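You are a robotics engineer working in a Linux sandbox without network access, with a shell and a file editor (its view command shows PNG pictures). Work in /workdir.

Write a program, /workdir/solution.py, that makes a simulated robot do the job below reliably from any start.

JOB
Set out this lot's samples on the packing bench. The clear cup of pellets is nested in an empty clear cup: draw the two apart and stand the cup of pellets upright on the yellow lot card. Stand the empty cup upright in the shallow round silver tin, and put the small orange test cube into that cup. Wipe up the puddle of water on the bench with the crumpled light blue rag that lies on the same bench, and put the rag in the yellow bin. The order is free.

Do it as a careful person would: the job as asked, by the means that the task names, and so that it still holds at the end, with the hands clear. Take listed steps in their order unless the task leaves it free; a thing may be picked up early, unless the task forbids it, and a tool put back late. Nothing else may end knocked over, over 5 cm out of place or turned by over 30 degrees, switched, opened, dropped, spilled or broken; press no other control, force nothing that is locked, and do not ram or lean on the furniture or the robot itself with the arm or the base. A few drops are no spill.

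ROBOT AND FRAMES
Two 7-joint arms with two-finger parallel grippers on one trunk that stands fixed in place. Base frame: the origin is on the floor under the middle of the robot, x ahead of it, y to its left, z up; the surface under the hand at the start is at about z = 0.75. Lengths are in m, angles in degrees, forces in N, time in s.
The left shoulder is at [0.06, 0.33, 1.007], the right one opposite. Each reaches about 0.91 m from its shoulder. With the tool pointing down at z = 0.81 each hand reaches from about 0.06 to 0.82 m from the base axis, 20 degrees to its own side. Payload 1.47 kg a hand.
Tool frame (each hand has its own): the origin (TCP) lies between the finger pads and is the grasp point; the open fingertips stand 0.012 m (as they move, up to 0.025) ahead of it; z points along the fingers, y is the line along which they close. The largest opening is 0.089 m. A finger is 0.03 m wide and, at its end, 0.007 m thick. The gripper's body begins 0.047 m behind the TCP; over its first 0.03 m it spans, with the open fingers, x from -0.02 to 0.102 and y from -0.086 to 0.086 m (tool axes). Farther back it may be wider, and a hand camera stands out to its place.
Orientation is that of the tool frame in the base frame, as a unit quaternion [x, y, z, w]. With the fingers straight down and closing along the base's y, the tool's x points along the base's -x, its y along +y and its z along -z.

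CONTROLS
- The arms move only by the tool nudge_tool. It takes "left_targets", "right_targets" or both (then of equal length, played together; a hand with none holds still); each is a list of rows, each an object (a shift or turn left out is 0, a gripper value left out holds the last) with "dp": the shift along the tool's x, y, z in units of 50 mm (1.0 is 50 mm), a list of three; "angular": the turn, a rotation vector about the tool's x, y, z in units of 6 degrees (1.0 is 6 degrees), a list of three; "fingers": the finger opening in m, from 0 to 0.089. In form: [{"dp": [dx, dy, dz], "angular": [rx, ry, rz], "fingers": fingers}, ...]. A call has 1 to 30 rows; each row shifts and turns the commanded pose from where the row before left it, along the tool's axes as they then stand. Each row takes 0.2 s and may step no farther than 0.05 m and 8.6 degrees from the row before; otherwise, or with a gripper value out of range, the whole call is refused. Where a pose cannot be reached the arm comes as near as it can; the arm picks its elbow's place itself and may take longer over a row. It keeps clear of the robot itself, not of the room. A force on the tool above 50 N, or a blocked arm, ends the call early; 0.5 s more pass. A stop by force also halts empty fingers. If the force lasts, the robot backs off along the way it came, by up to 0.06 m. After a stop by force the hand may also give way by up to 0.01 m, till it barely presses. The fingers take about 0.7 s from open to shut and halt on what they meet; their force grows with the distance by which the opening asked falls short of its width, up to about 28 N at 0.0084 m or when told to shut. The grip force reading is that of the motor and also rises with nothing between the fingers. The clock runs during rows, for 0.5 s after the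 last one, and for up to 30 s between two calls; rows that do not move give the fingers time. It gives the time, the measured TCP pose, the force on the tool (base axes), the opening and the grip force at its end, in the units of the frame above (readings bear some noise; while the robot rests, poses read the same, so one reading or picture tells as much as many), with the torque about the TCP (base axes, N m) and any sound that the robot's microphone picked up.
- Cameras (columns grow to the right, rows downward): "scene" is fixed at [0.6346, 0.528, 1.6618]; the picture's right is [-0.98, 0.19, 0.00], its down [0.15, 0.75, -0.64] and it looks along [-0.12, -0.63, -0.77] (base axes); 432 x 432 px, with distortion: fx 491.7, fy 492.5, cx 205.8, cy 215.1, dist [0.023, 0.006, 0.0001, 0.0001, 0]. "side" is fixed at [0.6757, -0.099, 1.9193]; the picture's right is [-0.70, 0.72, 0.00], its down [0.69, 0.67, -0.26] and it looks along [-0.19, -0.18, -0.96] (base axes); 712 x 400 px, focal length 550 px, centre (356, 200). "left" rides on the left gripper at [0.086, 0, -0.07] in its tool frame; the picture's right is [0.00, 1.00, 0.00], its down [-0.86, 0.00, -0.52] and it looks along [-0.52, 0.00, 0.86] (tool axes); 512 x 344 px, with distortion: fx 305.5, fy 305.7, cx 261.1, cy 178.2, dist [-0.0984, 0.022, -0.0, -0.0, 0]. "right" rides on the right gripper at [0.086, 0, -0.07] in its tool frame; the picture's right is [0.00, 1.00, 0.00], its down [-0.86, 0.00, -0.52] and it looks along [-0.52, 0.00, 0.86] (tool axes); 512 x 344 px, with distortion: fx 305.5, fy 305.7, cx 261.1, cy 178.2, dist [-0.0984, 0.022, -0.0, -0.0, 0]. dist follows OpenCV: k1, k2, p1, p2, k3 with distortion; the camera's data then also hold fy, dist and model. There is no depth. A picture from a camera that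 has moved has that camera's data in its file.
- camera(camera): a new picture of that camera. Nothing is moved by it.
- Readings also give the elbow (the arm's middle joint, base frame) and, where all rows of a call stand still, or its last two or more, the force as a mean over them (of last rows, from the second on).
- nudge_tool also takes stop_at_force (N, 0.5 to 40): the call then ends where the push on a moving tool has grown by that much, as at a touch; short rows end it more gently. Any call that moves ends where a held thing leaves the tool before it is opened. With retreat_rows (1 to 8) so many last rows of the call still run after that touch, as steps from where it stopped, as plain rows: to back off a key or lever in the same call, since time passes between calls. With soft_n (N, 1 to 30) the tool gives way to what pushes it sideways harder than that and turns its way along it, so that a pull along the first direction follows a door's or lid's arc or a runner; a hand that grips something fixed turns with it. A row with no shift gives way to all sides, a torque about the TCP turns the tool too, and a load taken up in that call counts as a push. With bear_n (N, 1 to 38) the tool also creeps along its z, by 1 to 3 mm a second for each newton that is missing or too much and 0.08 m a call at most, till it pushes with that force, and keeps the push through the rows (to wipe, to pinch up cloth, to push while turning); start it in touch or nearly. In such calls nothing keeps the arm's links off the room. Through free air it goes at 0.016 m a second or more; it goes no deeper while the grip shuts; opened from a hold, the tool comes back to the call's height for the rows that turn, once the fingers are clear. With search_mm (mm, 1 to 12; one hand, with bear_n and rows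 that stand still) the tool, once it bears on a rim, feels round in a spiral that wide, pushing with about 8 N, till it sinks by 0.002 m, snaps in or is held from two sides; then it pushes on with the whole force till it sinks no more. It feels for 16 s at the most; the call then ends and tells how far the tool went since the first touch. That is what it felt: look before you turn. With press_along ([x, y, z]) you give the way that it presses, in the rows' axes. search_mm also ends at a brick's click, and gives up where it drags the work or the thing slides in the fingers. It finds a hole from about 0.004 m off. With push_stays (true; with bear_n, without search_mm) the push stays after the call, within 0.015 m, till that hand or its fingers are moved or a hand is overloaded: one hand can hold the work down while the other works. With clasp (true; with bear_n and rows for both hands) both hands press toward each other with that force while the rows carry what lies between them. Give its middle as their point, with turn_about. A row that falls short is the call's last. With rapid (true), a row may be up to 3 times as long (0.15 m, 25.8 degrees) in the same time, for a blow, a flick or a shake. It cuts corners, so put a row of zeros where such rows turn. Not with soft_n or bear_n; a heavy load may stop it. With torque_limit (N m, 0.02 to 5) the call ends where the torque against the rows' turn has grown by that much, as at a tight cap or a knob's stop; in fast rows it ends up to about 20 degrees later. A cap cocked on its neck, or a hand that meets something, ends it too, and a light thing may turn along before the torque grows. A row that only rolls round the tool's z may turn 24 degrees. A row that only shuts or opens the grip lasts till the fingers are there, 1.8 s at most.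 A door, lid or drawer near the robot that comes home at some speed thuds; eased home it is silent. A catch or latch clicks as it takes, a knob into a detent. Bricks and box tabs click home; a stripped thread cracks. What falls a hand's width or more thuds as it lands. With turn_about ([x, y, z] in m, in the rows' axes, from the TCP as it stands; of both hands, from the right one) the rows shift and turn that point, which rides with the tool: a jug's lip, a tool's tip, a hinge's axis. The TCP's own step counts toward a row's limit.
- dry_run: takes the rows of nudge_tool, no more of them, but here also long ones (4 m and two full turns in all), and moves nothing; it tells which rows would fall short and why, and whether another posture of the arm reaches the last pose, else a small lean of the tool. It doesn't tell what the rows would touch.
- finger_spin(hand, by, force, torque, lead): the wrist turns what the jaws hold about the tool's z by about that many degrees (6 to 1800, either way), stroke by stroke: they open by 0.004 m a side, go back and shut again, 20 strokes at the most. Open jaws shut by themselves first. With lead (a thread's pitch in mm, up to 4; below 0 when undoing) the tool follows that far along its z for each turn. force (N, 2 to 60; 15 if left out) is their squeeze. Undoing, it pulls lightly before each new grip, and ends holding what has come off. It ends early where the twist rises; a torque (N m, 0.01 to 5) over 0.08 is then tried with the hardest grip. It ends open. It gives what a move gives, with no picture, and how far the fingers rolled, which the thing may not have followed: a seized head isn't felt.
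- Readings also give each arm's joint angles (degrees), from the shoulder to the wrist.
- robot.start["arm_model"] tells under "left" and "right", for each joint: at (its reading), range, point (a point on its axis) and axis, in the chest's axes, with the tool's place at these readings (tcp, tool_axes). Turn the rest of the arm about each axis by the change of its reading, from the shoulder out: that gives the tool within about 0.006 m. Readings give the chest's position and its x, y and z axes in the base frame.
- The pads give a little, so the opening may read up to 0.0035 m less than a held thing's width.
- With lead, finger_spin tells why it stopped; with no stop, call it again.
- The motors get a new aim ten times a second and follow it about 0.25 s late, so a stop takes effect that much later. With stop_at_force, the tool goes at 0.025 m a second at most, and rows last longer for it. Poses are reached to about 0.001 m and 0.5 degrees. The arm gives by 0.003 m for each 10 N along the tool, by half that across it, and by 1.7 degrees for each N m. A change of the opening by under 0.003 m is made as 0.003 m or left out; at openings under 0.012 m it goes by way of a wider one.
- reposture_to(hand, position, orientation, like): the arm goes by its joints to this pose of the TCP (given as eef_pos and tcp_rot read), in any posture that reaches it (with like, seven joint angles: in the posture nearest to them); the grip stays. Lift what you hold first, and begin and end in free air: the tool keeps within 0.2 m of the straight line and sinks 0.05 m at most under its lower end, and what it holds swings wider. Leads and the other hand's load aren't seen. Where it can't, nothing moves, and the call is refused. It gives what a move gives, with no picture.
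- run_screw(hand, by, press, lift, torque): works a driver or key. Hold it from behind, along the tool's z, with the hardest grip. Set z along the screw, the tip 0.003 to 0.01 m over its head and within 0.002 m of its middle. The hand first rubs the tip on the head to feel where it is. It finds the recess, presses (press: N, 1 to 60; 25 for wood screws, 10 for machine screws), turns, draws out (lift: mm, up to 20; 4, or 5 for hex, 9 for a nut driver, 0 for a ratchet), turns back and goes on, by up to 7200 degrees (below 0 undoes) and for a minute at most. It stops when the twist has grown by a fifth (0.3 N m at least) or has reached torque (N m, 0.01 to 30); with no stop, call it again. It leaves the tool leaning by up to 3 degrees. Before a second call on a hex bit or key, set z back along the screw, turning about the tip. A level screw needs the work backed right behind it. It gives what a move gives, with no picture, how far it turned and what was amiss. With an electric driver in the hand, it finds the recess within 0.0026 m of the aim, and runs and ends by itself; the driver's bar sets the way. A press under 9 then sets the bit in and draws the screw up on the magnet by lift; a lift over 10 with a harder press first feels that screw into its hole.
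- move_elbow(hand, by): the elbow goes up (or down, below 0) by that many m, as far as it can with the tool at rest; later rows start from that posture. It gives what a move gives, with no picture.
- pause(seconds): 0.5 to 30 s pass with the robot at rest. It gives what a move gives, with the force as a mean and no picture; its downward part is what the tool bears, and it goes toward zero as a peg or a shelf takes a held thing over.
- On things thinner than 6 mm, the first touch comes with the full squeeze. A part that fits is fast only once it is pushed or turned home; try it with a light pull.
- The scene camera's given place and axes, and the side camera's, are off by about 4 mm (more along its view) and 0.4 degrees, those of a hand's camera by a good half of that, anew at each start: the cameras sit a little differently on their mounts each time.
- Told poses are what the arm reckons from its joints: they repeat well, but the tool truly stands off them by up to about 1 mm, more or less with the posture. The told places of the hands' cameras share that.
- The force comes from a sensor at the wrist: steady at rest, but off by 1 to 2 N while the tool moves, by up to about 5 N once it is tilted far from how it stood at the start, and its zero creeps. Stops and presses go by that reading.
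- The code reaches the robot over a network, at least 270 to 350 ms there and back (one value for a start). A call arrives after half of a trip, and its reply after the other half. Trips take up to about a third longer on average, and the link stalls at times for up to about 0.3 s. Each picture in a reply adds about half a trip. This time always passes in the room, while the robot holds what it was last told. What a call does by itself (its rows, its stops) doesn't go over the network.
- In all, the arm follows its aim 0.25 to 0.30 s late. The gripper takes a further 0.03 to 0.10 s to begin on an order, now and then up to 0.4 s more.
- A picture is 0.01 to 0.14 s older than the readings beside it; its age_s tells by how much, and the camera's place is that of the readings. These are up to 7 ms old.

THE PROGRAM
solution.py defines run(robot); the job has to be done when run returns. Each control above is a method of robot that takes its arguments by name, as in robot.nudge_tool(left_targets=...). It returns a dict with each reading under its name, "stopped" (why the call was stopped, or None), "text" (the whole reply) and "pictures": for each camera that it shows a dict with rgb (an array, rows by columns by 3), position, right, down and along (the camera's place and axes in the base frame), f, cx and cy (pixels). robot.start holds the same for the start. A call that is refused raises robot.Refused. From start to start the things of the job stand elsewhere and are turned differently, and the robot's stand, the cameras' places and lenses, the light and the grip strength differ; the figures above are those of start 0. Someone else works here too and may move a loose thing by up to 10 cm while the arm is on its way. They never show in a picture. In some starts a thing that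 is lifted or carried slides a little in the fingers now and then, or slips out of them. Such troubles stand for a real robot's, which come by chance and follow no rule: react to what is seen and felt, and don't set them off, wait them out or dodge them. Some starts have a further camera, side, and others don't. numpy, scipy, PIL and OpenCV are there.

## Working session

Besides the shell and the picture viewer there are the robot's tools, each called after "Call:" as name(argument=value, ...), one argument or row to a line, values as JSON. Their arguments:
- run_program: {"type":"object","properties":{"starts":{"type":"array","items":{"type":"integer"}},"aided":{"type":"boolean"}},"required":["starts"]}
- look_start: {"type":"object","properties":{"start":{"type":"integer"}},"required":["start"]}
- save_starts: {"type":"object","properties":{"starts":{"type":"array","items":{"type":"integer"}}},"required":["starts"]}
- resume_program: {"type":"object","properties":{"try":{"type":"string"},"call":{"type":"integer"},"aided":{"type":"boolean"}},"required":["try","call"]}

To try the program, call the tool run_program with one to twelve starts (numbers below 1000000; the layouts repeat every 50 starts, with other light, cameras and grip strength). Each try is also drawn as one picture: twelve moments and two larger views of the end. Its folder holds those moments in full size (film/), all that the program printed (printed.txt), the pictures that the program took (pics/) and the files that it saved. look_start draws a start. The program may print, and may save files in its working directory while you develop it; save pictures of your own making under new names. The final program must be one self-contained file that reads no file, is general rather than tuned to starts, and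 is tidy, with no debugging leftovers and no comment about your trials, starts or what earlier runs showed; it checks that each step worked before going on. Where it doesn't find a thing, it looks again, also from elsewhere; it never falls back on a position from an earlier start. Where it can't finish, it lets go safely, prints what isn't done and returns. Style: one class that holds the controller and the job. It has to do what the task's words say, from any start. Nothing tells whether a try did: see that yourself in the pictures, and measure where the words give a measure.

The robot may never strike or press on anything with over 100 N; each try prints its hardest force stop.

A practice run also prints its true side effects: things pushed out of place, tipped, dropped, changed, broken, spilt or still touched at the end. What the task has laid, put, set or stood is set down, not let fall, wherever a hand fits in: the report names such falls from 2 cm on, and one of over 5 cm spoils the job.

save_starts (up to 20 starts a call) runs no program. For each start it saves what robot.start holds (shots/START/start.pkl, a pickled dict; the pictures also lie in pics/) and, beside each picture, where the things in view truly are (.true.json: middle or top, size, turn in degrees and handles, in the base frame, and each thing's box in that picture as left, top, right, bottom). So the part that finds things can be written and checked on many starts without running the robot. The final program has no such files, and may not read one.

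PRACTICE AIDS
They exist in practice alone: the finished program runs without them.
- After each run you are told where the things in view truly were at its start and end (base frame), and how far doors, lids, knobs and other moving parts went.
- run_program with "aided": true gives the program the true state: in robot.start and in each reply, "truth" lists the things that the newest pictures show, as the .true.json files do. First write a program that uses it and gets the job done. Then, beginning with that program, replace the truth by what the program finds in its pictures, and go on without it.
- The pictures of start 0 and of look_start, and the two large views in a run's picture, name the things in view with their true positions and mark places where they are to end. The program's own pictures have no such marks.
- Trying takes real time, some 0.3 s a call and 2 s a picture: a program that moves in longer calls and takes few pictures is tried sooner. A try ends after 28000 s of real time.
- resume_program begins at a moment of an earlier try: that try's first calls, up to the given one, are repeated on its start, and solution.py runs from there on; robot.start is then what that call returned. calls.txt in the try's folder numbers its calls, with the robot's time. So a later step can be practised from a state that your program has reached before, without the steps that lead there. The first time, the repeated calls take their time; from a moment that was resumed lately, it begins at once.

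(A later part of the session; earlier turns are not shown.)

Call:
save_starts(
  starts=[40,41,42,43,44,45,46,47,48,49,50,51,52,53,54,55,56,57,58,59],
)

```text
shots/40: start.pkl, pics/000_scene.true.json, pics/000_right.true.json, pics/000_left.true.json, pics/000_side.true.json
shots/41: start.pkl, pics/000_scene.true.json, pics/000_right.true.json, pics/000_left.true.json, pics/000_side.true.json
shots/42: start.pkl, pics/000_scene.true.json, pics/000_right.true.json, pics/000_left.true.json, pics/000_side.true.json
shots/43: start.pkl, pics/000_scene.true.json, pics/000_right.true.json, pics/000_left.true.json, pics/000_side.true.json
shots/44: start.pkl, pics/000_scene.true.json, pics/000_right.true.json, pics/000_left.true.json, pics/000_side.true.json
shots/45: start.pkl, pics/000_scene.true.json, pics/000_right.true.json, pics/000_left.true.json, pics/000_side.true.json
shots/46: start.pkl, pics/000_scene.true.json, pics/000_right.true.json, pics/000_left.true.json, pics/000_side.true.json
shots/47: start.pkl, pics/000_scene.true.json, pics/000_right.true.json, pics/000_left.true.json, pics/000_side.true.json
shots/48: start.pkl, pics/000_scene.true.json, pics/000_right.true.json, pics/000_left.true.json, pics/000_side.true.json
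shots/49: start.pkl, pics/000_scene.true.json, pics/000_right.true.json, pics/000_left.true.json, pics/000_side.true.json
shots/50: start.pkl, pics/000_scene.true.json, pics/000_right.true.json, pics/000_left.true.json, pics/000_side.true.json
shots/51: start.pkl, pics/000_scene.true.json, pics/000_right.true.json, pics/000_left.true.json, pics/000_side.true.json
shots/52: start.pkl, pics/000_scene.true.json, pics/000_right.true.json, pics/000_left.true.json, pics/000_side.true.json
shots/53: start.pkl, pics/000_scene.true.json, pics/000_right.true.json, pics/000_left.true.json, pics/000_side.true.json
shots/54: start.pkl, pics/000_scene.true.json, pics/000_right.true.json, pics/000_left.true.json, pics/000_side.true.json
shots/55: start.pkl, pics/000_scene.true.json, pics/000_right.true.json, pics/000_left.true.json, pics/000_side.true.json
shots/56: start.pkl, pics/000_scene.true.json, pics/000_right.true.json, pics/000_left.true.json, pics/000_side.true.json
shots/57: start.pkl, pics/000_scene.true.json, pics/000_right.true.json, pics/000_left.true.json, pics/000_side.true.json
shots/58: start.pkl, pics/000_scene.true.json, pics/000_right.true.json, pics/000_left.true.json, pics/000_side.true.json
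shots/59: start.pkl, pics/000_scene.true.json, pics/000_right.true.json, pics/000_left.true.json, pics/000_side.true.json
```

```bash
cd /workdir; cat > mont.py <<'E'
import sys,cv2,numpy as np
def mont(files,cols,out,scale=1.0,labels=None):
    ims=[cv2.imread(f) if isinstance(f,str) else f for f in files]
    ims=[cv2.resize(i,None,fx=scale,fy=scale,interpolation=cv2.INTER_CUBIC if scale>1 else cv2.INTER_AREA) for i in ims]
    h=max(i.shape[0] for i in ims);w=max(i.shape[1] for i in ims)
    rows=(len(ims)+cols-1)//cols
    M=np.zeros((rows*h,cols*w,3),np.uint8)
    for k,i in enumerate(ims):
        i=i.copy()
        if labels: cv2.putText(i,str(labels[k]),(3,14),cv2.FONT_HERSHEY_SIMPLEX,0.5,(0,255,255),1)
        M[k//cols*h:k//cols*h+i.shape[0],k%cols*w:k%cols*w+i.shape[1]]=i
    cv2.imwrite(out,M)
if __name__=='__main__':
    mont(sys.argv[4:],int(sys.argv[1]),sys.argv[3],float(sys.argv[2]),[f.split('/')[-1] for f in sys.argv[4:]])
E
mkdir -p v; python3 -c "
from mont import mont
mont([f'shots/{s}/pics/000_scene.png' for s in range(12)],4,'v/a.png',1,list(range(12)))
mont([f'shots/{s}/pics/000_side.png' for s in range(6)],2,'v/b.png',1,list(range(12)))
mont([f'shots/{s}/pics/000_left.png' for s in range(9)],3,'v/c.png',1,list(range(12)))
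"
```

```text
(no output)
```

View /workdir/v/a.png

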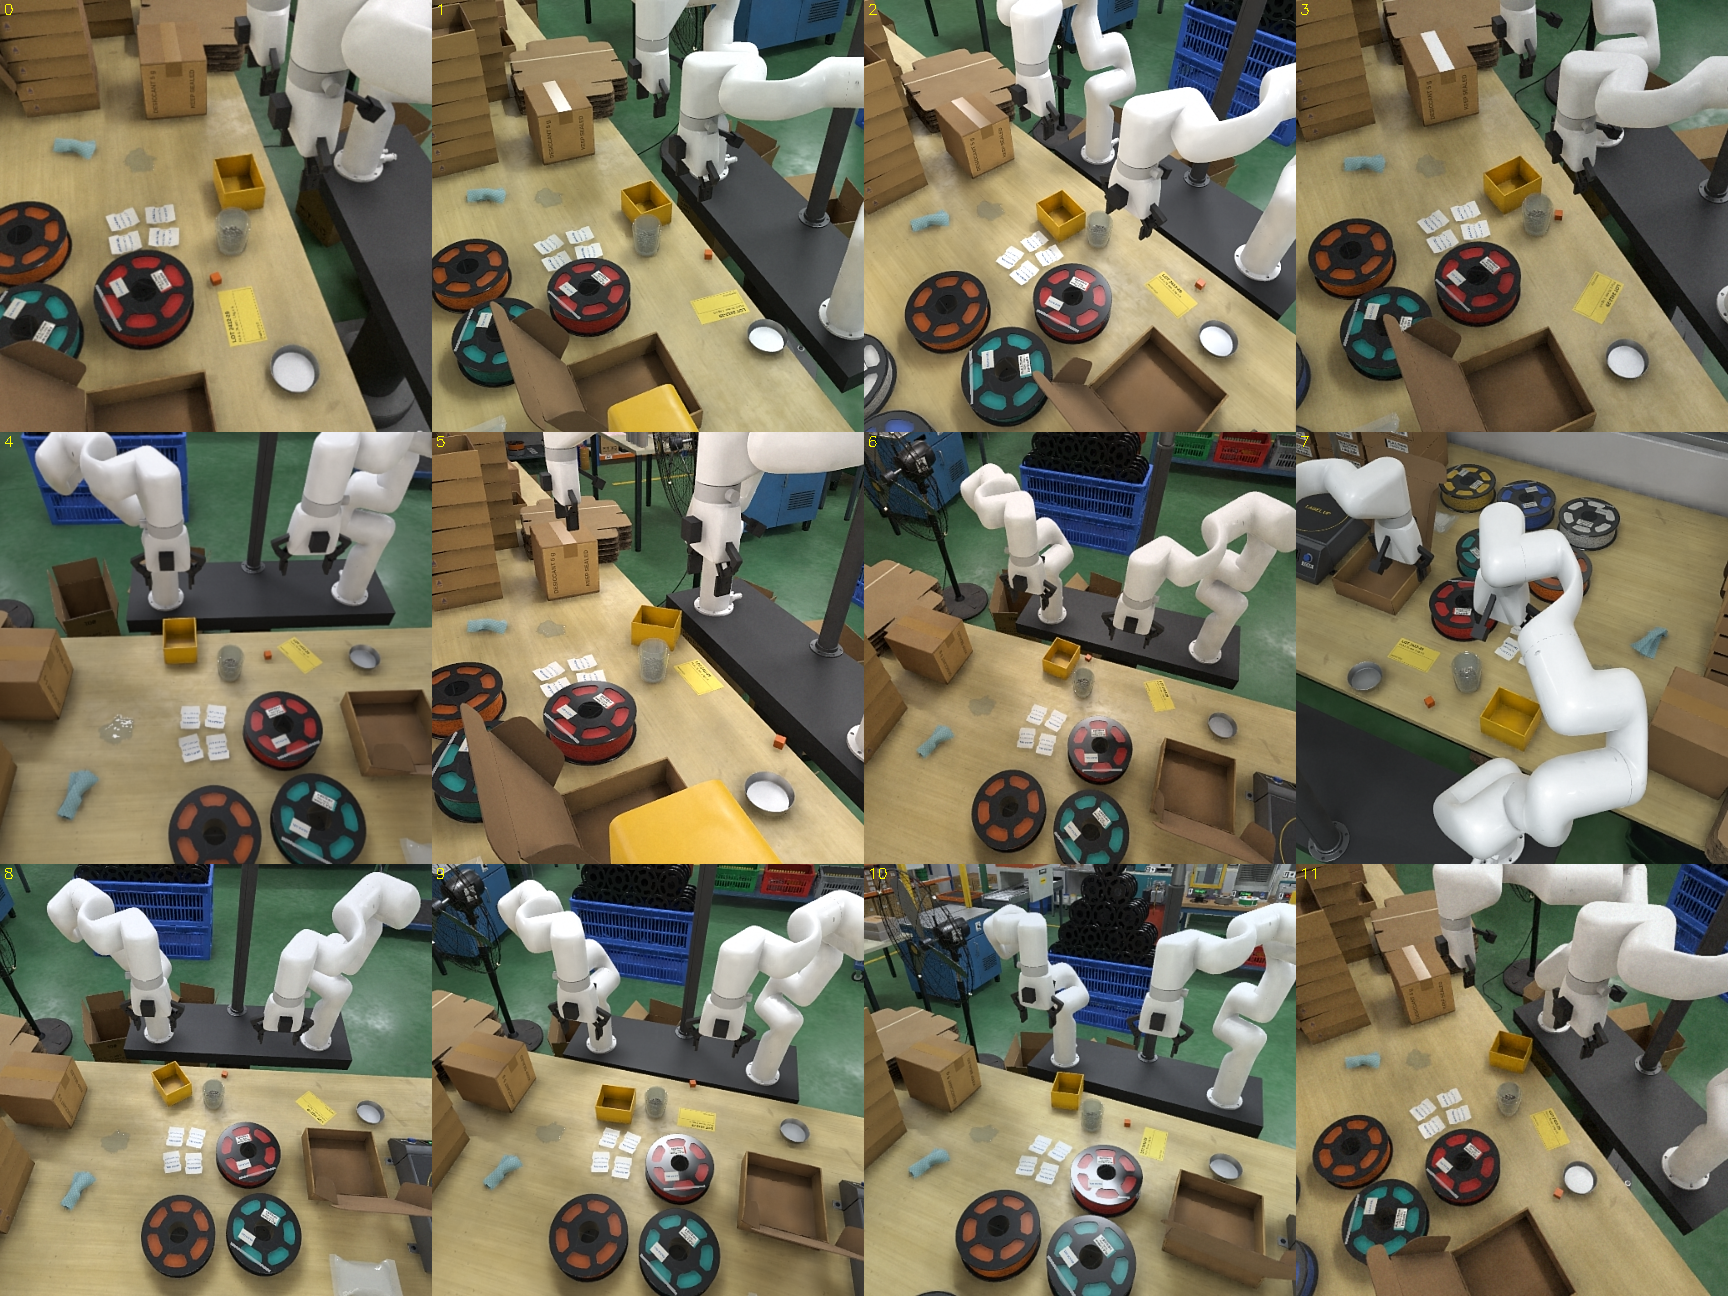

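View /workdir/v/b.png

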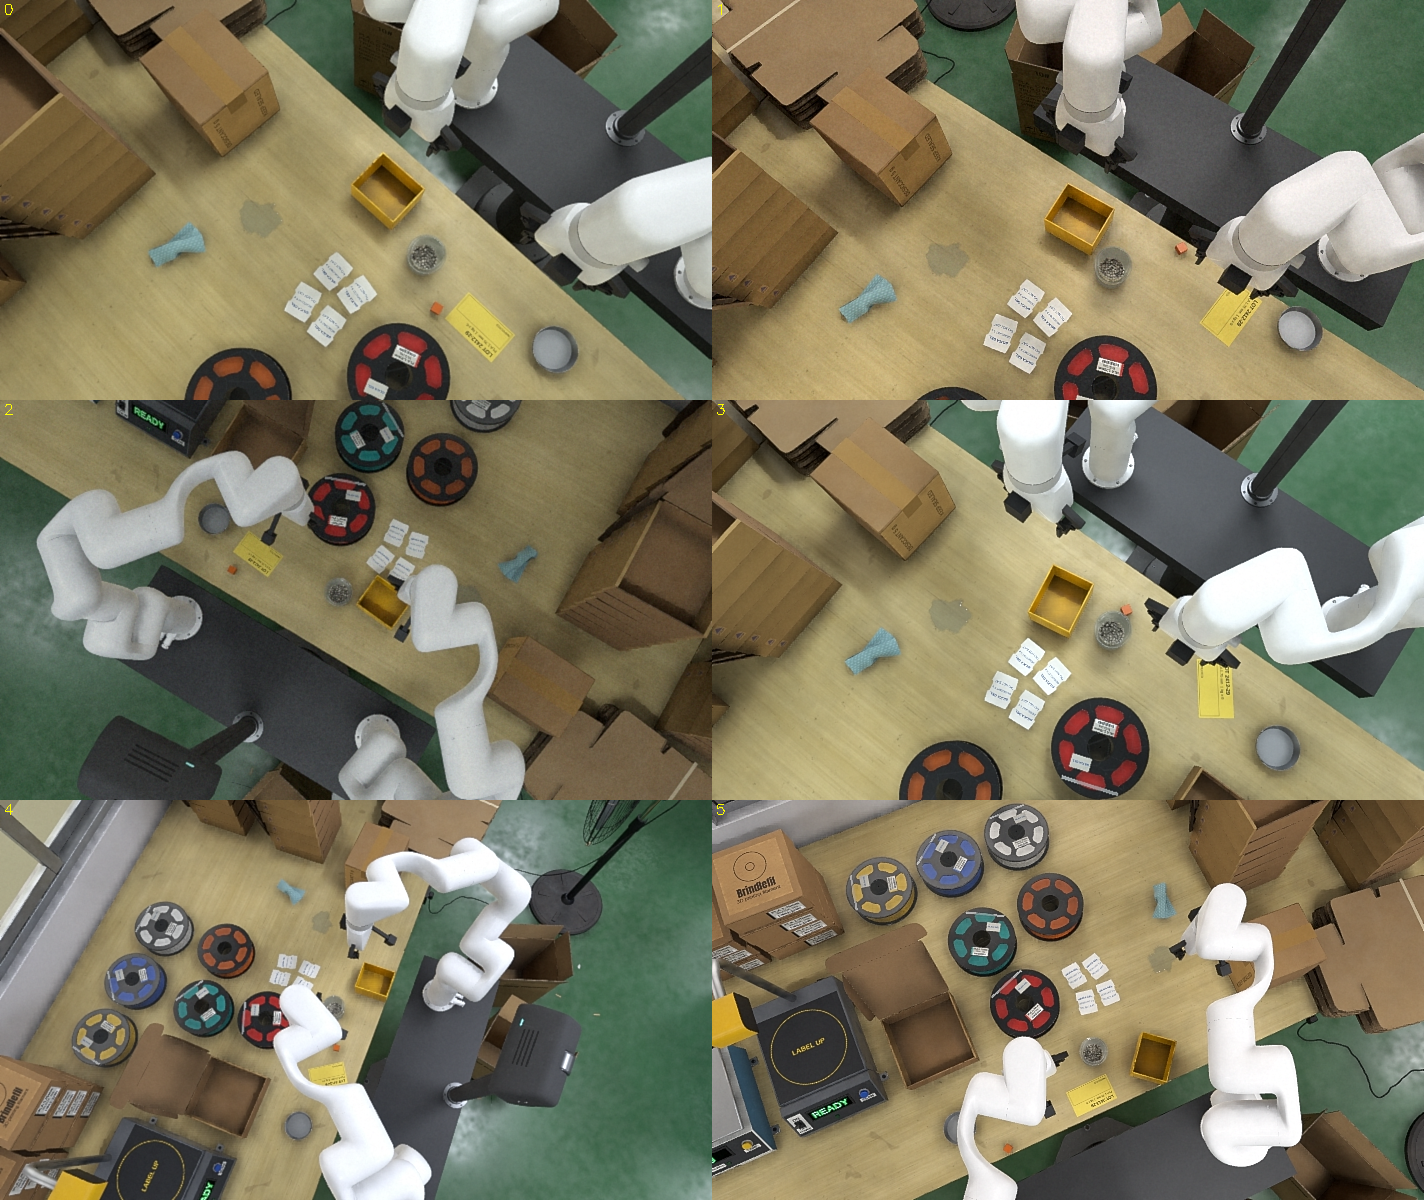

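View /workdir/v/c.png

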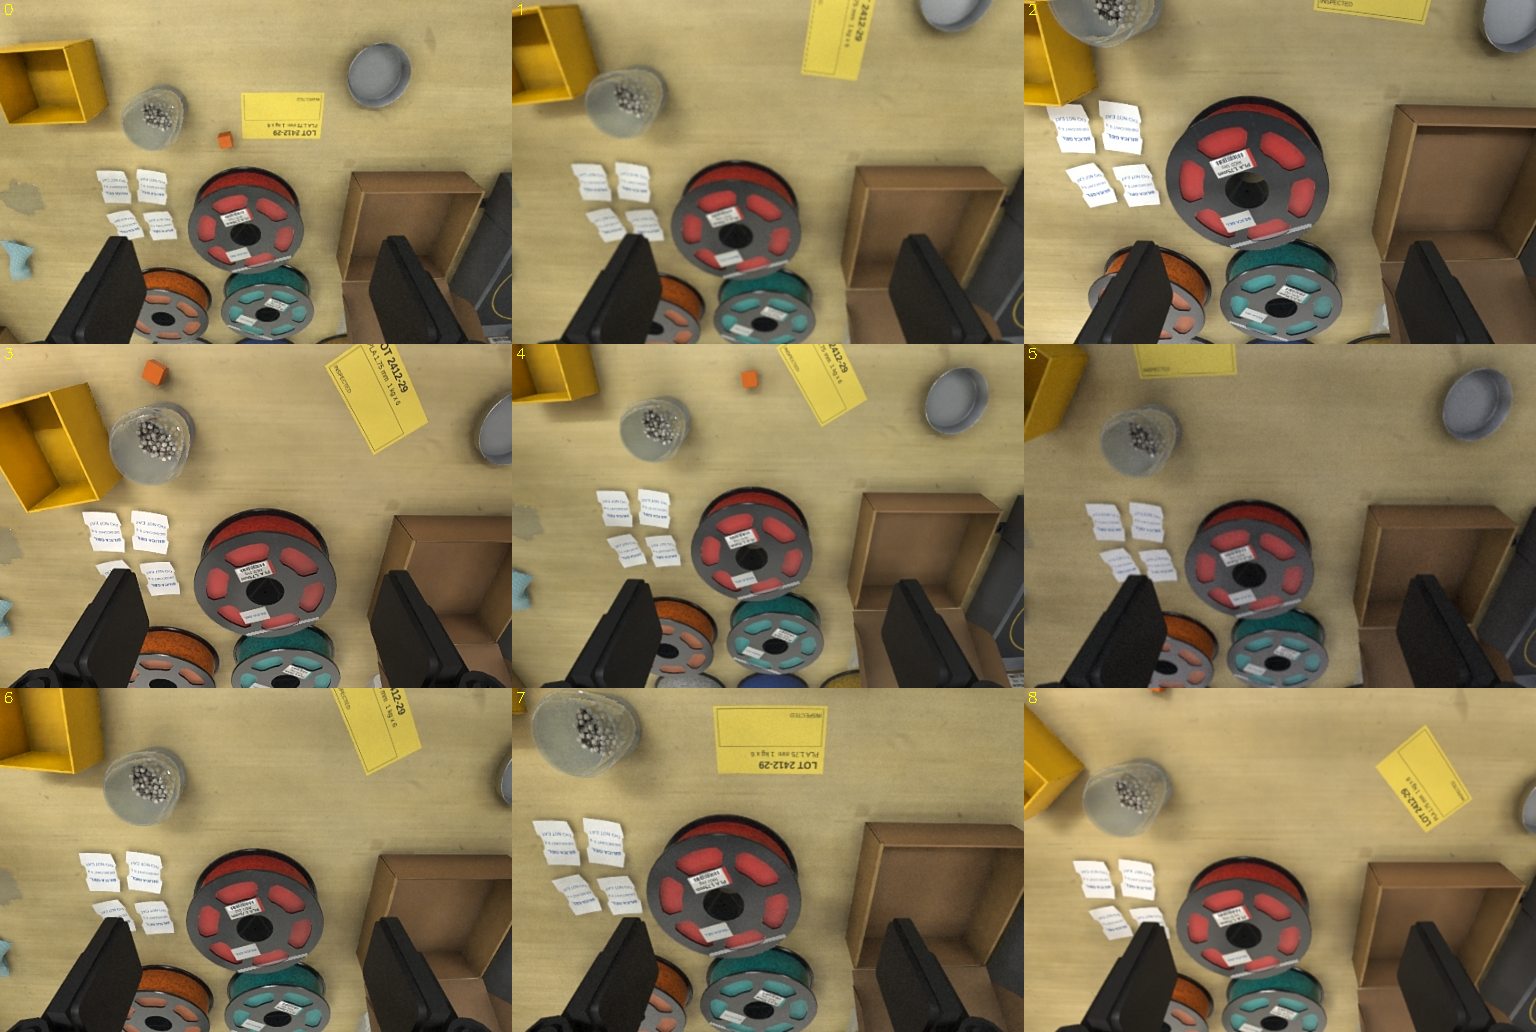

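```bash
cd /workdir; cat > truth.py <<'E'
import json,glob,pickle,sys,os
import numpy as np
def truth(s):
    T={}
    for f in glob.glob(f'/workdir/shots/{s}/pics/*.true.json'):
        for t in json.load(open(f))['things']:
            T.setdefault(t['name'],t)
    return T
def start(s): return pickle.load(open(f'/workdir/shots/{s}/start.pkl','rb'))
E
python3 -c "
from truth import *
names=set()
for s in range(52):
    T=truth(s); d=start(s); names|=set(T)
    c=np.array(T['sample cup']['centre'][:2])
    def r(n):
        return '(%5.2f %5.2f)'%tuple(np.array(T[n]['centre'][:2])-c)
    print('%2d'%s,c,'card',r('lot card'),'tin',r('empty sample tin'),'cube',r('orange test cube'),'bin',r('parts bin'),'%4d'%(T['parts bin']['yaw']%180),'rag',r('bench rag'), len(d['pictures']), 'f %d'%d['pictures']['left']['f'])
print(names)
"
```

```text
 0 [ 0.45 -0.13] card ( 0.02  0.18) tin (-0.05  0.32) cube ( 0.06  0.09) bin (-0.05 -0.15)    1 rag ( 0.35 -0.40) 4 f 305
 1 [ 0.4  -0.08] card (-0.08  0.26) tin (-0.12  0.39) cube (-0.14  0.10) bin (-0.06 -0.12)    4 rag ( 0.35 -0.40) 4 f 305
 2 [ 0.35 -0.03] card (-0.02  0.26) tin ( 0.00  0.42) cube (-0.10  0.30) bin ( 0.04 -0.12)  175 rag ( 0.35 -0.40) 4 f 305
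 3 [ 0.4  -0.08] card (-0.04  0.25) tin (-0.01  0.42) cube (-0.07 -0.00) bin ( 0.01 -0.13)  100 rag ( 0.35 -0.40) 4 f 305
 4 [ 0.4  -0.13] card (-0.06  0.23) tin (-0.03  0.41) cube (-0.06  0.12) bin (-0.10 -0.15)   91 rag ( 0.35 -0.40) 4 f 305
 5 [ 0.4  -0.08] card (-0.10  0.05) tin (-0.04  0.42) cube (-0.14  0.33) bin (-0.08 -0.15)   50 rag ( 0.35 -0.40) 4 f 305
 6 [ 0.4  -0.08] card (-0.07  0.27) tin (-0.01  0.49) cube (-0.14 -0.02) bin (-0.09 -0.11)   83 rag ( 0.35 -0.40) 4 f 305
 7 [ 0.4  -0.08] card ( 0.02  0.18) tin (-0.11  0.25) cube (-0.10  0.06) bin (-0.07 -0.16)  178 rag ( 0.35 -0.40) 4 f 305
 8 [ 0.4  -0.08] card ( 0.00  0.37) tin ( 0.02  0.55) cube (-0.12  0.04) bin (-0.05 -0.15)  125 rag ( 0.35 -0.40) 4 f 305
 9 [ 0.35 -0.03] card (-0.00  0.15) tin (-0.03  0.46) cube (-0.15  0.11) bin ( 0.03 -0.13)    5 rag ( 0.35 -0.40) 4 f 305
10 [ 0.4  -0.08] card (-0.01  0.21) tin ( 0.02  0.43) cube (-0.05  0.11) bin (-0.10 -0.13)  103 rag ( 0.35 -0.40) 4 f 305
11 [ 0.4  -0.08] card (-0.07  0.12) tin (-0.06  0.30) cube ( 0.02  0.30) bin (-0.10 -0.17)   42 rag ( 0.35 -0.40) 4 f 305
12 [ 0.35 -0.13] card (-0.12  0.33) tin (-0.07  0.51) cube (-0.08 -0.01) bin ( 0.01 -0.15)   75 rag ( 0.35 -0.40) 4 f 305
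13 [ 0.4  -0.13] card (-0.02  0.14) tin ( 0.03  0.38) cube (-0.05  0.32) bin (-0.10 -0.15)  137 rag ( 0.35 -0.40) 4 f 305
14 [ 0.4  -0.08] card (-0.07  0.15) tin (-0.03  0.33) cube ( 0.09  0.29) bin ( 0.02 -0.17)    3 rag ( 0.35 -0.40) 4 f 305
15 [ 0.4  -0.13] card (-0.00  0.15) tin (-0.10  0.30) cube (-0.10  0.19) bin (-0.00 -0.15)   58 rag ( 0.35 -0.40) 4 f 305
16 [ 0.35 -0.13] card (-0.01  0.17) tin ( 0.00  0.42) cube (-0.12  0.29) bin (-0.05 -0.17)   96 rag ( 0.35 -0.40) 4 f 305
17 [ 0.4  -0.08] card (-0.01  0.40) tin ( 0.01  0.55) cube ( 0.01  0.08) bin (-0.01 -0.14)   16 rag ( 0.35 -0.40) 4 f 305
18 [ 0.4  -0.08] card ( 0.01  0.13) tin ( 0.05  0.48) cube (-0.07  0.22) bin (-0.06 -0.15)  164 rag ( 0.35 -0.40) 4 f 305
19 [ 0.4  -0.13] card (-0.01  0.16) tin (-0.10  0.34) cube ( 0.08  0.28) bin (-0.04 -0.15)   21 rag ( 0.35 -0.40) 4 f 305
20 [ 0.45 -0.13] card ( 0.02  0.18) tin (-0.10  0.32) cube (-0.03  0.27) bin (-0.11 -0.16)   39 rag ( 0.35 -0.40) 4 f 305
21 [ 0.4  -0.13] card (-0.05  0.20) tin (-0.01  0.53) cube (-0.11  0.34) bin ( 0.01 -0.13)  178 rag ( 0.35 -0.40) 4 f 305
22 [ 0.45 -0.13] card ( 0.01  0.12) tin ( 0.02  0.42) cube ( 0.03  0.29) bin (-0.01 -0.14)  174 rag ( 0.35 -0.40) 4 f 305
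23 [ 0.4  -0.08] card ( 0.01  0.20) tin (-0.05  0.43) cube (-0.13  0.28) bin (-0.07 -0.14)   58 rag ( 0.35 -0.40) 4 f 305
24 [ 0.4  -0.13] card (-0.05  0.16) tin ( 0.03  0.33) cube (-0.14  0.11) bin (-0.08 -0.13)   68 rag ( 0.35 -0.40) 4 f 305
25 [ 0.4  -0.08] card (-0.03  0.16) tin (-0.11  0.33) cube (-0.14  0.16) bin ( 0.01 -0.13)   80 rag ( 0.35 -0.40) 4 f 305
26 [ 0.45 -0.13] card ( 0.00  0.16) tin ( 0.04  0.41) cube (-0.01  0.27) bin (-0.04 -0.14)  157 rag ( 0.35 -0.40) 4 f 305
27 [ 0.35 -0.03] card (-0.01  0.13) tin (-0.05  0.52) cube (-0.13  0.15) bin (-0.08 -0.14)  149 rag ( 0.35 -0.40) 4 f 305
28 [ 0.4  -0.08] card (-0.01  0.14) tin ( 0.05  0.39) cube ( 0.09  0.28) bin (-0.10 -0.17)  165 rag ( 0.35 -0.40) 4 f 305
29 [ 0.4  -0.08] card (-0.07  0.25) tin (-0.01  0.47) cube (-0.09  0.10) bin ( 0.02 -0.15)  140 rag ( 0.35 -0.40) 4 f 305
30 [ 0.4  -0.08] card (-0.04  0.12) tin (-0.09  0.39) cube ( 0.02  0.34) bin (-0.07 -0.13)  146 rag ( 0.35 -0.40) 4 f 305
31 [ 0.35 -0.13] card (-0.01  0.15) tin (-0.02  0.40) cube (-0.15  0.15) bin (-0.07 -0.17)   21 rag ( 0.35 -0.40) 4 f 305
32 [ 0.4  -0.08] card ( 0.02  0.18) tin ( 0.03  0.37) cube (-0.13  0.17) bin (-0.02 -0.15)  102 rag ( 0.35 -0.40) 4 f 305
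33 [ 0.4  -0.08] card (-0.01  0.26) tin ( 0.03  0.47) cube (-0.12  0.18) bin (-0.04 -0.15)   96 rag ( 0.35 -0.40) 4 f 305
34 [ 0.4  -0.08] card (-0.03  0.15) tin (-0.00  0.48) cube (-0.12  0.27) bin (-0.02 -0.12)  100 rag ( 0.35 -0.40) 4 f 305
35 [ 0.4  -0.13] card (-0.05  0.14) tin ( 0.03  0.44) cube (-0.06 -0.07) bin (-0.03 -0.16)  108 rag ( 0.35 -0.40) 4 f 305
36 [ 0.4  -0.08] card (-0.08  0.30) tin ( 0.04  0.48) cube (-0.11  0.00) bin (-0.08 -0.13)  115 rag ( 0.35 -0.40) 4 f 305
37 [ 0.45 -0.13] card (-0.07  0.28) tin (-0.07  0.43) cube ( 0.02  0.09) bin ( 0.03 -0.12)   75 rag ( 0.35 -0.40) 4 f 305
38 [ 0.4  -0.08] card (-0.09  0.15) tin (-0.05  0.36) cube (-0.07  0.26) bin (-0.02 -0.15)  140 rag ( 0.35 -0.40) 4 f 305
39 [ 0.35 -0.08] card (-0.01  0.19) tin (-0.00  0.54) cube (-0.13 -0.03) bin (-0.05 -0.15)   94 rag ( 0.35 -0.40) 4 f 305
40 [ 0.35 -0.03] card (-0.00  0.25) tin (-0.08  0.43) cube (-0.11  0.16) bin (-0.08 -0.13)  125 rag ( 0.35 -0.40) 4 f 305
41 [ 0.4  -0.08] card ( 0.02  0.18) tin (-0.01  0.57) cube (-0.07  0.16) bin ( 0.03 -0.12)  176 rag ( 0.35 -0.40) 4 f 305
42 [ 0.4  -0.08] card ( 0.01  0.13) tin (-0.11  0.46) cube ( 0.06  0.30) bin (-0.09 -0.11)   78 rag ( 0.35 -0.40) 4 f 305
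43 [ 0.4  -0.08] card ( 0.02  0.18) tin (-0.03  0.30) cube (-0.14  0.02) bin (-0.03 -0.12)  104 rag ( 0.35 -0.40) 4 f 305
44 [ 0.45 -0.13] card (-0.06  0.15) tin (-0.06  0.33) cube ( 0.04  0.09) bin (-0.02 -0.15)    9 rag ( 0.35 -0.40) 4 f 305
45 [ 0.45 -0.13] card ( 0.02  0.18) tin (-0.08  0.30) cube (-0.06  0.13) bin (-0.05 -0.16)   50 rag ( 0.35 -0.40) 4 f 305
46 [ 0.35 -0.03] card (-0.01  0.22) tin (-0.04  0.39) cube (-0.10  0.11) bin (-0.07 -0.16)    3 rag ( 0.35 -0.40) 4 f 305
47 [ 0.4  -0.08] card (-0.00  0.14) tin (-0.00  0.46) cube (-0.12  0.07) bin (-0.10 -0.14)  141 rag ( 0.35 -0.40) 4 f 305
48 [ 0.35 -0.08] card (-0.12  0.04) tin (-0.07  0.55) cube (-0.10  0.25) bin (-0.08 -0.13)    7 rag ( 0.35 -0.40) 4 f 305
49 [ 0.45 -0.13] card (-0.02  0.14) tin (-0.07  0.47) cube (-0.07 -0.03) bin (-0.10 -0.16)   81 rag ( 0.35 -0.40) 4 f 305
50 [ 0.45 -0.13] card ( 0.02  0.18) tin (-0.05  0.32) cube ( 0.06  0.09) bin (-0.05 -0.15)    1 rag ( 0.35 -0.40) 4 f 305
51 [ 0.4  -0.08] card (-0.08  0.26) tin (-0.12  0.39) cube (-0.14  0.10) bin (-0.06 -0.12)    4 rag ( 0.35 -0.40) 4 f 305
{'mailer box lid', 'empty sample tin', 'parts bin', 'desiccant sachet', 'orange test cube', 'desiccant carton', 'sample cup', 'lot card', 'mailer box tuck flap', 'bench rag', 'bagged spool', 'mailer box', 'weighing cup'}
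```

```bash
cd /workdir; python3 -c "
from truth import *
seen=set()
for s in range(60):
    T=truth(s); c=np.array(T['sample cup']['centre'][:2])
    for n,t in T.items():
        if n in ('mailer box lid','desiccant carton','mailer box tuck flap','bagged spool','mailer box') and n not in seen:
            seen.add(n); print(s,c,t)
"
cat > lib.py <<'E'
import numpy as np, cv2, pickle
from scipy.spatial.transform import Rotation as Rot
def frame(yaw=0,pitch=0):
    """tool down; yaw about base z; pitch>0 leans the fingers toward the yaw direction (away from camera side)"""
    D=np.diag([-1.,1,-1])
    return Rot.from_euler('z',yaw,degrees=True).as_matrix()@Rot.from_euler('y',-pitch,degrees=True).as_matrix()@D
class B:
    def __init__(s,robot):
        s.r=robot; s.last=robot.start; s.n=0
    def pose(s,h):
        return np.array(s.last[h+'_eef_pos']),Rot.from_quat(s.last[h+'_tcp_rot']).as_matrix()
    def rows(s,h,way,step=0.04,turn=7,fingers=None):
        p,R=s.pose(h); out=[]
        for q,Q in way:
            q=np.array(q,float)
            if Q is None: Q=R
            rv=Rot.from_matrix(R.T@Q).as_rotvec()
            n=max(1,int(np.ceil(max(np.linalg.norm(q-p)/step,np.degrees(np.linalg.norm(rv))/turn))))
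            d=(q-p)/n
            for i in range(n):
                row={'dp':list(map(float,R.T@d/0.05)),'angular':list(map(float,np.degrees(rv)/n/6))}
                if fingers is not None: row['fingers']=fingers
                out.append(row); R=R@Rot.from_rotvec(rv/n).as_matrix()
            p=q
        return out
    def go(s,h,p,R=None,step=0.04,turn=7,fingers=None,via=(),**kw):
        rows=s.rows(h,list(via)+[(p,R)],step,turn,fingers)
        while rows:
            s.last=s.r.nudge_tool(**{h+'_targets':rows[:30]},**kw); rows=rows[30:]
            if s.last['stopped']: break
        s.rep(h,p); return s.last
    def rep(s,h,p=None):
        L=s.last
        print(h,'t',L['time_s'],'pos',L[h+'_eef_pos'],'err',None if p is None else np.round((np.array(L[h+'_eef_pos'])-p)*1000,1),'F',L[h+'_force'],'w',L[h+'_gripper_width'],'g',L[h+'_grasp_force'],'q',L[h+'_joint angles'],'stop',L['stopped'],list(L.get('pictures',{})))
    def grip(s,h,w,n=1):
        s.last=s.r.nudge_tool(**{h+'_targets':[{'fingers':w}]*n}); s.rep(h); return s.last
    def snap(s,c,name):
        r=s.r.camera(camera=c); p=r['pictures'][c]
        cv2.imwrite(name+'.png',p['rgb'][:,:,::-1]); pickle.dump(p,open(name+'.pkl','wb')); return p
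    def true(s,name,r=None):
        r=r or s.last
        for t in r.get('truth',[]):
            if t['name']==name: return t
E
cat > mk.sh <<'E'
#!/bin/bash
cat lib.py "$1" > solution.py
E
chmod +x mk.sh
cat > e1.py <<'E'
def run(robot):
    b=B(robot)
    print(type(robot.start['truth']), [m for m in dir(robot) if not m.startswith('_')])
    c=np.array(b.true('sample cup')['centre']); c[2]=0.75
    b.go('right',[0.55,-0.47,0.98],frame(0,0))
    print(b.last['text']); print(list(b.last))
    b.snap('right','p1')
    b.go('right',[0.58,-0.47,0.87],frame(0,-20)); b.snap('right','p2')
    b.go('right',[0.72,-0.53,0.87],frame(0,0)); b.snap('right','p3')
    b.go('right',[0.55,-0.47,1.0],frame(0,0))
    b.go('left',c+[0,0,0.17],frame(0,0)); b.snap('left','c1')
    b.go('left',c+[0,0,0.115],frame(0,0)); b.snap('left','c2')
    b.go('left',c+[0,0.1,0.17],frame(-90,0))
    b.go('left',c+[0,0.13,0.07],frame(-90,45)); b.snap('left','c3')
    b.go('left',c+[0,0.10,0.05],frame(-90,65)); b.snap('left','c4')
    b.snap('scene','s1'); b.snap('side','s2')
E
./mk.sh e1.py
```

```text
1 [ 0.4  -0.08] {'name': 'bagged spool', 'centre': [0.61, 0.04, 0.781], 'size': [0.198, 0.198, 0.062], 'yaw': -70.0, 'tilt': 0, 'foot_top_z': [0.75, 0.812], 'box': [342, 335, 446, 400]}
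2 [ 0.35 -0.03] {'name': 'mailer box', 'centre': [0.575, 0.38, 0.783], 'size': [0.21, 0.21, 0.066], 'yaw': -90.0, 'tilt': 0, 'foot_top_z': [0.75, 0.816], 'box': [209, 3, 308, 71]}
2 [ 0.35 -0.03] {'name': 'mailer box lid', 'centre': [0.723, 0.38, 0.918], 'handles': [[0.767, 0.38, 0.997]], 'moves': 'turns', 'axis': [0.0, 1.0, 0.0], 'pivot': [0.681, 0.38, 0.816], 'now': 115.0, 'shut_open': [0.0, 150.0], 'box': [243, 0, 315, 39]}
2 [ 0.35 -0.03] {'name': 'mailer box tuck flap', 'centre': [0.785, 0.38, 1.037], 'handles': [[0.796, 0.38, 1.059]], 'moves': 'turns', 'axis': [0.0, -1.0, 0.0], 'pivot': [0.771, 0.38, 1.01], 'now': -0.0, 'shut_open': [90.0, 0.0]}
5 [ 0.4  -0.08] {'name': 'desiccant carton', 'centre': [0.45, -0.655, 0.842], 'size': [0.2, 0.176, 0.185], 'yaw': -93.0, 'tilt': 0, 'foot_top_z': [0.75, 0.935], 'box': [513, 103, 615, 193]}
```

Call:
run_program(
  starts=[0],
  aided=true,
)

```text
start 0: the program ran to its end; ended at 24 s after 18 calls; force stops 0; side effects: none; picture: runs/004_start0/film.png
truly, at the start (base frame, m): sample cup middle [0.45, -0.13, 0.799], turned -90.0 degrees; lot card middle [0.47, 0.05, 0.75], turned -90.0 degrees; weighing cup middle [0.45, -0.13, 0.79], turned -90.0 degrees; empty sample tin middle [0.401, 0.186, 0.761], turned -116.0 degrees; orange test cube middle [0.506, -0.04, 0.76], turned -168.0 degrees; bench rag middle [0.798, -0.529, 0.759], its own corners [[0.761, -0.478, 0.751], [0.742, -0.554, 0.751], [0.843, -0.566, 0.751], [0.854, -0.526, 0.752]], 33% lying open; parts bin middle [0.4, -0.283, 0.787], turned 1.0 degrees; desiccant sachet middle [0.6, -0.25, 0.753]; desiccant sachet middle [0.6, -0.18, 0.753]
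truly, at the end (base frame, m): sample cup middle [0.45, -0.13, 0.799], turned -90.0 degrees; lot card middle [0.47, 0.05, 0.75], turned -90.0 degrees; weighing cup middle [0.45, -0.13, 0.79], turned -90.0 degrees; empty sample tin middle [0.401, 0.186, 0.761], turned -116.0 degrees; orange test cube middle [0.506, -0.04, 0.76], turned -168.0 degrees; bench rag middle [0.798, -0.529, 0.759], its own corners [[0.761, -0.478, 0.751], [0.742, -0.554, 0.751], [0.843, -0.566, 0.751], [0.854, -0.526, 0.752]], 33% lying open; parts bin middle [0.4, -0.283, 0.787], turned 1.0 degrees; bagged spool middle [0.66, -0.01, 0.781], turned -70.0 degrees; desiccant sachet middle [0.6, -0.18, 0.753]; desiccant carton middle [0.5, -0.705, 0.842], turned -93.0 degrees; desiccant sachet middle [0.6, -0.25, 0.753]; desiccant sachet middle [0.69, -0.18, 0.753]; desiccant sachet middle [0.69, -0.25, 0.753]; mailer box middle [0.825, -0.762, 1.047], turned -90.0 degrees; mailer box middle [0.825, -0.768, 0.981], turned -90.0 degrees; mailer box middle [0.825, -0.751, 1.113], turned -90.0 degrees
me_s: 2.4
left_eef_pos: [0.3912, 0.0151, 1.1418]
left_tcp_rot: [0.001, 1.0, 0.0, 0.001]
left_force: [0.0, 0.2, 0.3]
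left_ft_torque: [-0.03, 0.0, 0.0]
left_gripper_width: 0.0887
left_grasp_force: 0.1
left_joint angles: [28.1, -2.4, 15.0, 90.8, 0.6, 91.5, -137.0]
left_elbow: [0.087, 0.3, 1.3019]
right_eef_pos: [0.5506, -0.4699, 0.9798]
right_tcp_rot: [0.0, 1.0, 0.0, -0.001]
right_force: [-0.2, 0.7, 0.4]
right_ft_torque: [-0.1, -0.03, 0.01]
right_gripper_width: 0.0887
right_grasp_force: 0.0
right_joint angles: [94.5, -42.9, -88.6, 103.1, -43.5, 81.5, -165.6]
right_elbow: [0.1279, -0.5241, 1.222]
right joints allow a turn about the tool's z of: [360.0, -20.0]
chest position: [-0.0001, 0.0003, 1.0068]
chest axes: [[1.0, 0.0, 0.0], [0.0, 1.0, -0.0001], [0.0, 0.0001, 1.0]]
['stopped', 'text', 'time_s', 'left_eef_pos', 'left_tcp_rot', 'left_force', 'left_ft_torque', 'left_gripper_width', 'left_grasp_force', 'left_joint angles', 'left_elbow', 'right_eef_pos', 'right_tcp_rot', 'right_force', 'right_ft_torque', 'right_gripper_width', 'right_grasp_force', 'right_joint angles', 'right_elbow', "right joints allow a turn about the tool's z of", 'chest position', 'chest axes', 'truth', 'pictures']
right t 4.4 pos [0.5801, -0.4706, 0.8713] err [ 0.1 -0.6  1.3] F [0.2, -0.4, 0.0] w 0.0887 g 0.0 q [125.0, -56.0, -112.5, 79.9, -47.0, 97.1, -166.3] stop None []
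right t 6.8 pos [0.7198, -0.5283, 0.8686] err [-0.2  1.7 -1.4] F [0.3, 0.8, -0.2] w 0.0887 g 0.1 q [134.9, -72.2, -104.2, 52.3, -67.0, 89.8, -175.2] stop None []
right t 9.5 pos [0.5506, -0.4707, 1.0008] err [ 0.6 -0.7  0.8] F [0.1, 0.2, -0.3] w 0.0887 g 0.2 q [96.8, -54.6, -79.7, 99.2, -53.6, 93.0, -159.7] stop None []
left t 11.8 pos [0.4498, -0.13, 0.9201] err [-0.2  0.   0.1] F [0.1, -0.6, -0.1] w 0.0887 g 0.1 q [35.7, 29.1, 17.9, 86.8, -9.5, 65.7, -124.7] stop None []
left t 13.8 pos [0.4502, -0.1299, 0.865] err [0.2 0.1 0. ] F [-0.1, 0.1, 0.0] w 0.0887 g 0.0 q [35.6, 32.3, 17.6, 91.2, -11.0, 58.2, -123.7] stop None []
left t 18.6 pos [0.4489, -0.0366, 0.9145] err [-1.1 -6.6 -5.5] F [0.4, 0.0, 0.0] w 0.0887 g 0.1 q [-12.2, 93.0, 115.0, 100.4, -88.5, 115.0, -175.3] stop None []
left t 20.5 pos [0.4499, -0.0351, 0.911] err [ -0.1 -35.1  91. ] F [-0.1, 0.1, -0.4] w 0.0887 g 0.1 q [-12.9, 96.0, 116.5, 102.2, -90.6, 115.4, -175.4] stop None []
left t 22.2 pos [0.4501, -0.034, 0.9088] err [ 1.000e-01 -4.000e+00  1.088e+02] F [0.4, 0.0, -0.3] w 0.0887 g 0.0 q [-12.9, 97.7, 117.5, 102.8, -91.8, 116.3, -175.5] stop None []
```

```bash
cd /workdir; ls runs/004_start0 runs/004_start0/*/ | head -60; cat runs/004_start0/calls.txt | cut -c1-200 | head -8; cd runs/004_start0; python3 ../../mont.py 2 1.5 ../../v/a.png p1.png p2.png p3.png c1.png c2.png c3.png
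```

```text
runs/004_start0:
c1.pkl
c1.png
c2.pkl
c2.png
c3.pkl
c3.png
c4.pkl
c4.png
calls.txt
film
film.png
p1.pkl
p1.png
p2.pkl
p2.png
p3.pkl
p3.png
pics
printed.txt
s1.pkl
s1.png
s2.pkl
s2.png
solution.py

runs/004_start0/film/:
00_0s.png
01_0s.png
02_7s.png
03_7s.png
04_12s.png
05_12s.png
06_19s.png
07_19s.png
08_23s.png
09_23s.png
10_24s.png
11_24s.png

runs/004_start0/pics/:
000_left.json
000_left.png
000_right.json
000_right.png
000_scene.json
000_scene.png
000_side.json
000_side.png
002_right.json
002_right.png
004_right.json
004_right.png
007_right.json
007_right.png
010_left.json
010_left.png
013_left.json
013_left.png
017_left.json
1 2.4 s nudge_tool
2 2.7 s camera
3 4.4 s nudge_tool
4 4.8 s camera
5 6.8 s nudge_tool
6 7.2 s camera
7 9.5 s nudge_tool
8 11.8 s nudge_tool
```

View /workdir/v/a.png

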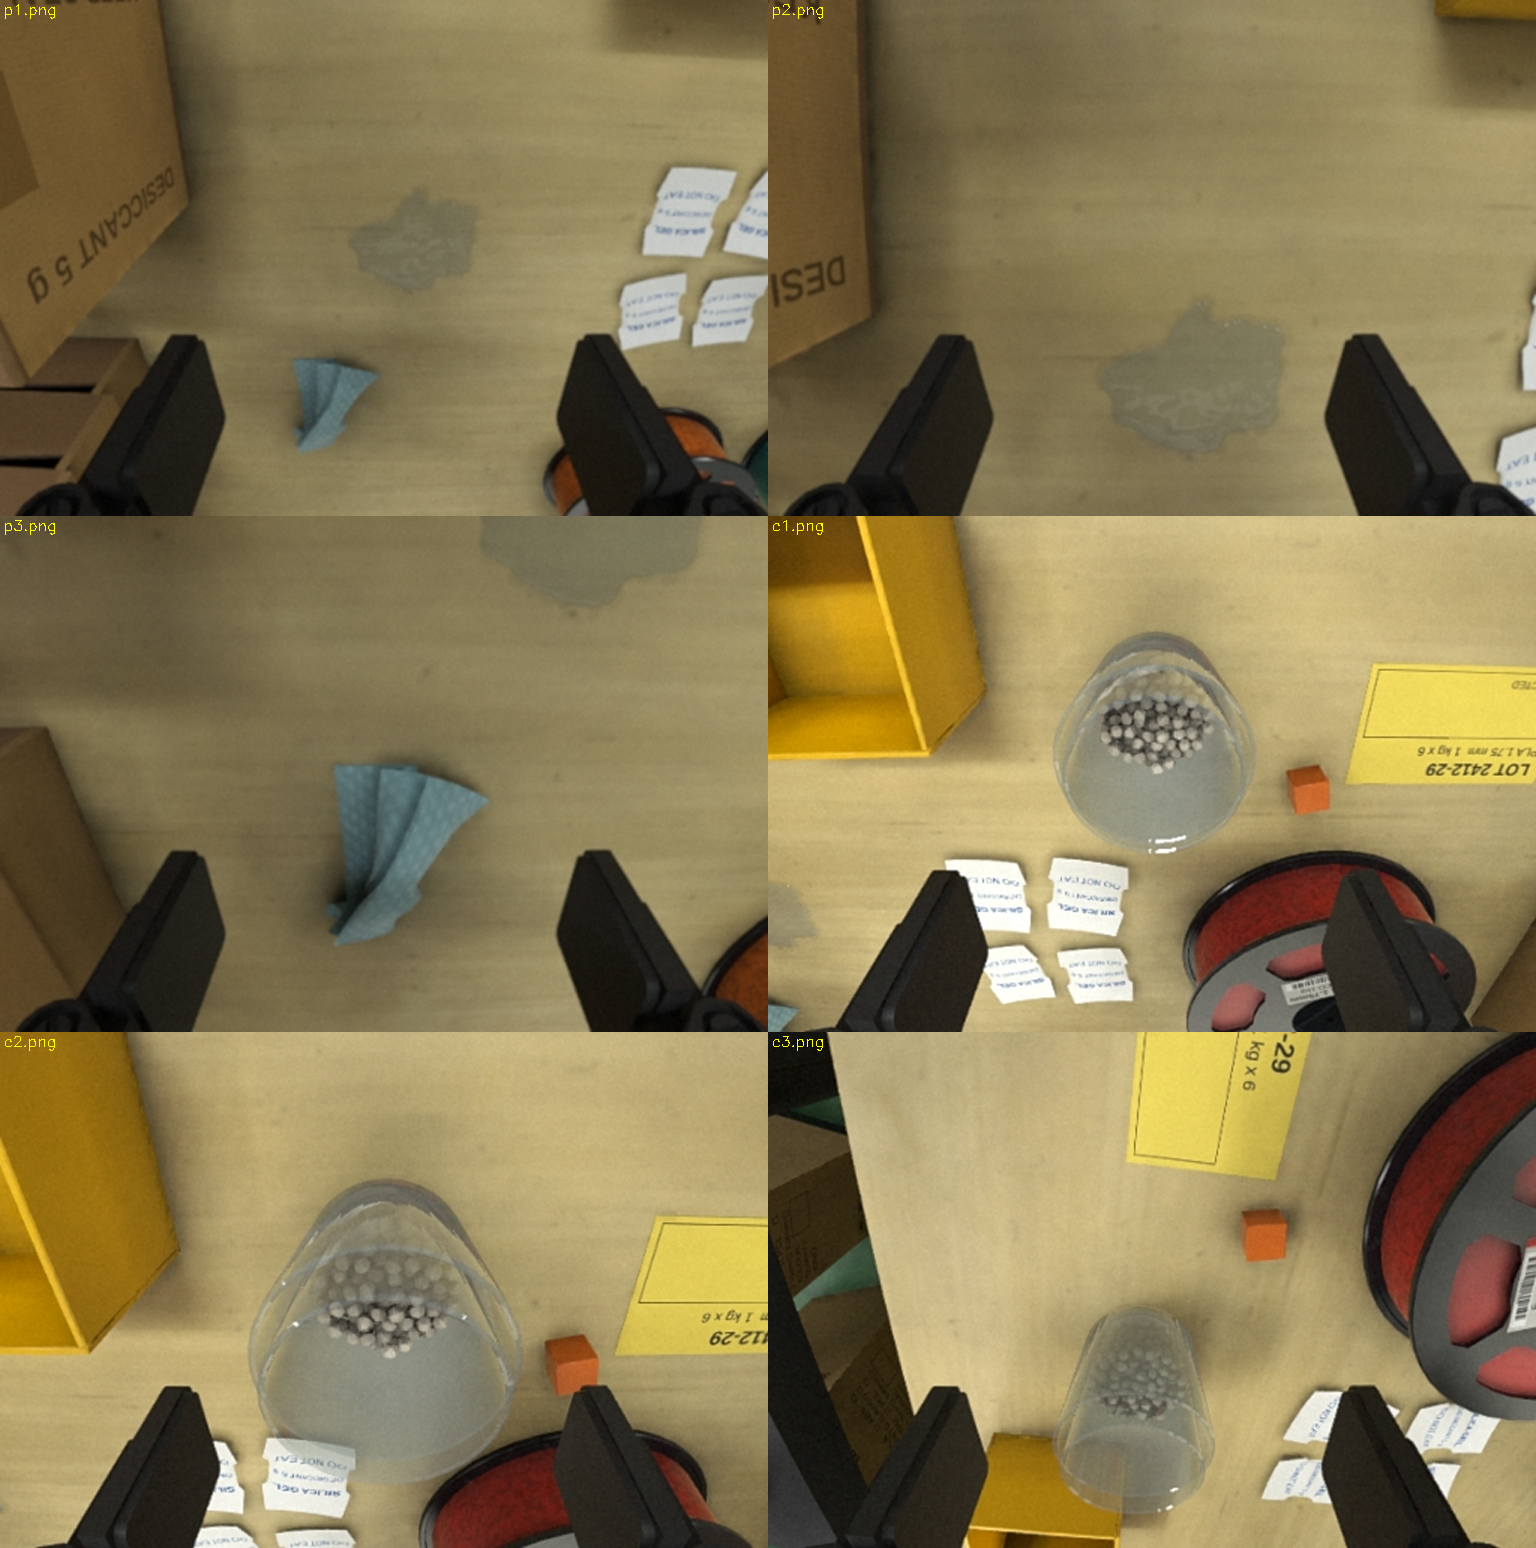

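```bash
cd /workdir; cat > e2.py <<'E'
def run(robot):
    b=B(robot)
    c=np.array(b.true('sample cup')['centre']); c[2]=0.75
    b.go('right',[0.45,-0.47,1.05],frame(0,0))
    b.go('left',c+[0,0,0.17],frame(0,0))
    b.go('left',c+[0,0,0.1025],frame(0,0),step=0.02)
    for w in (0.075,0.071,0.068,0.065,0.062):
        b.grip('left',w,2)
    b.snap('left','c1')
    for z in (0.003,0.006,0.010,0.015,0.03):
        b.go('left',c+[0,0,0.1025+z],frame(0,0),step=0.003)
        r=robot.pause(seconds=0.6); print(r['left_force'])
        print([ (t['name'],t['centre'],t['tilt']) for t in robot.camera(camera='left')['truth'] if 'cup' in t['name']])
    b.snap('left','c2')
    b.snap('scene','s1')
E
./mk.sh e2.py
```

```text
(no output)
```

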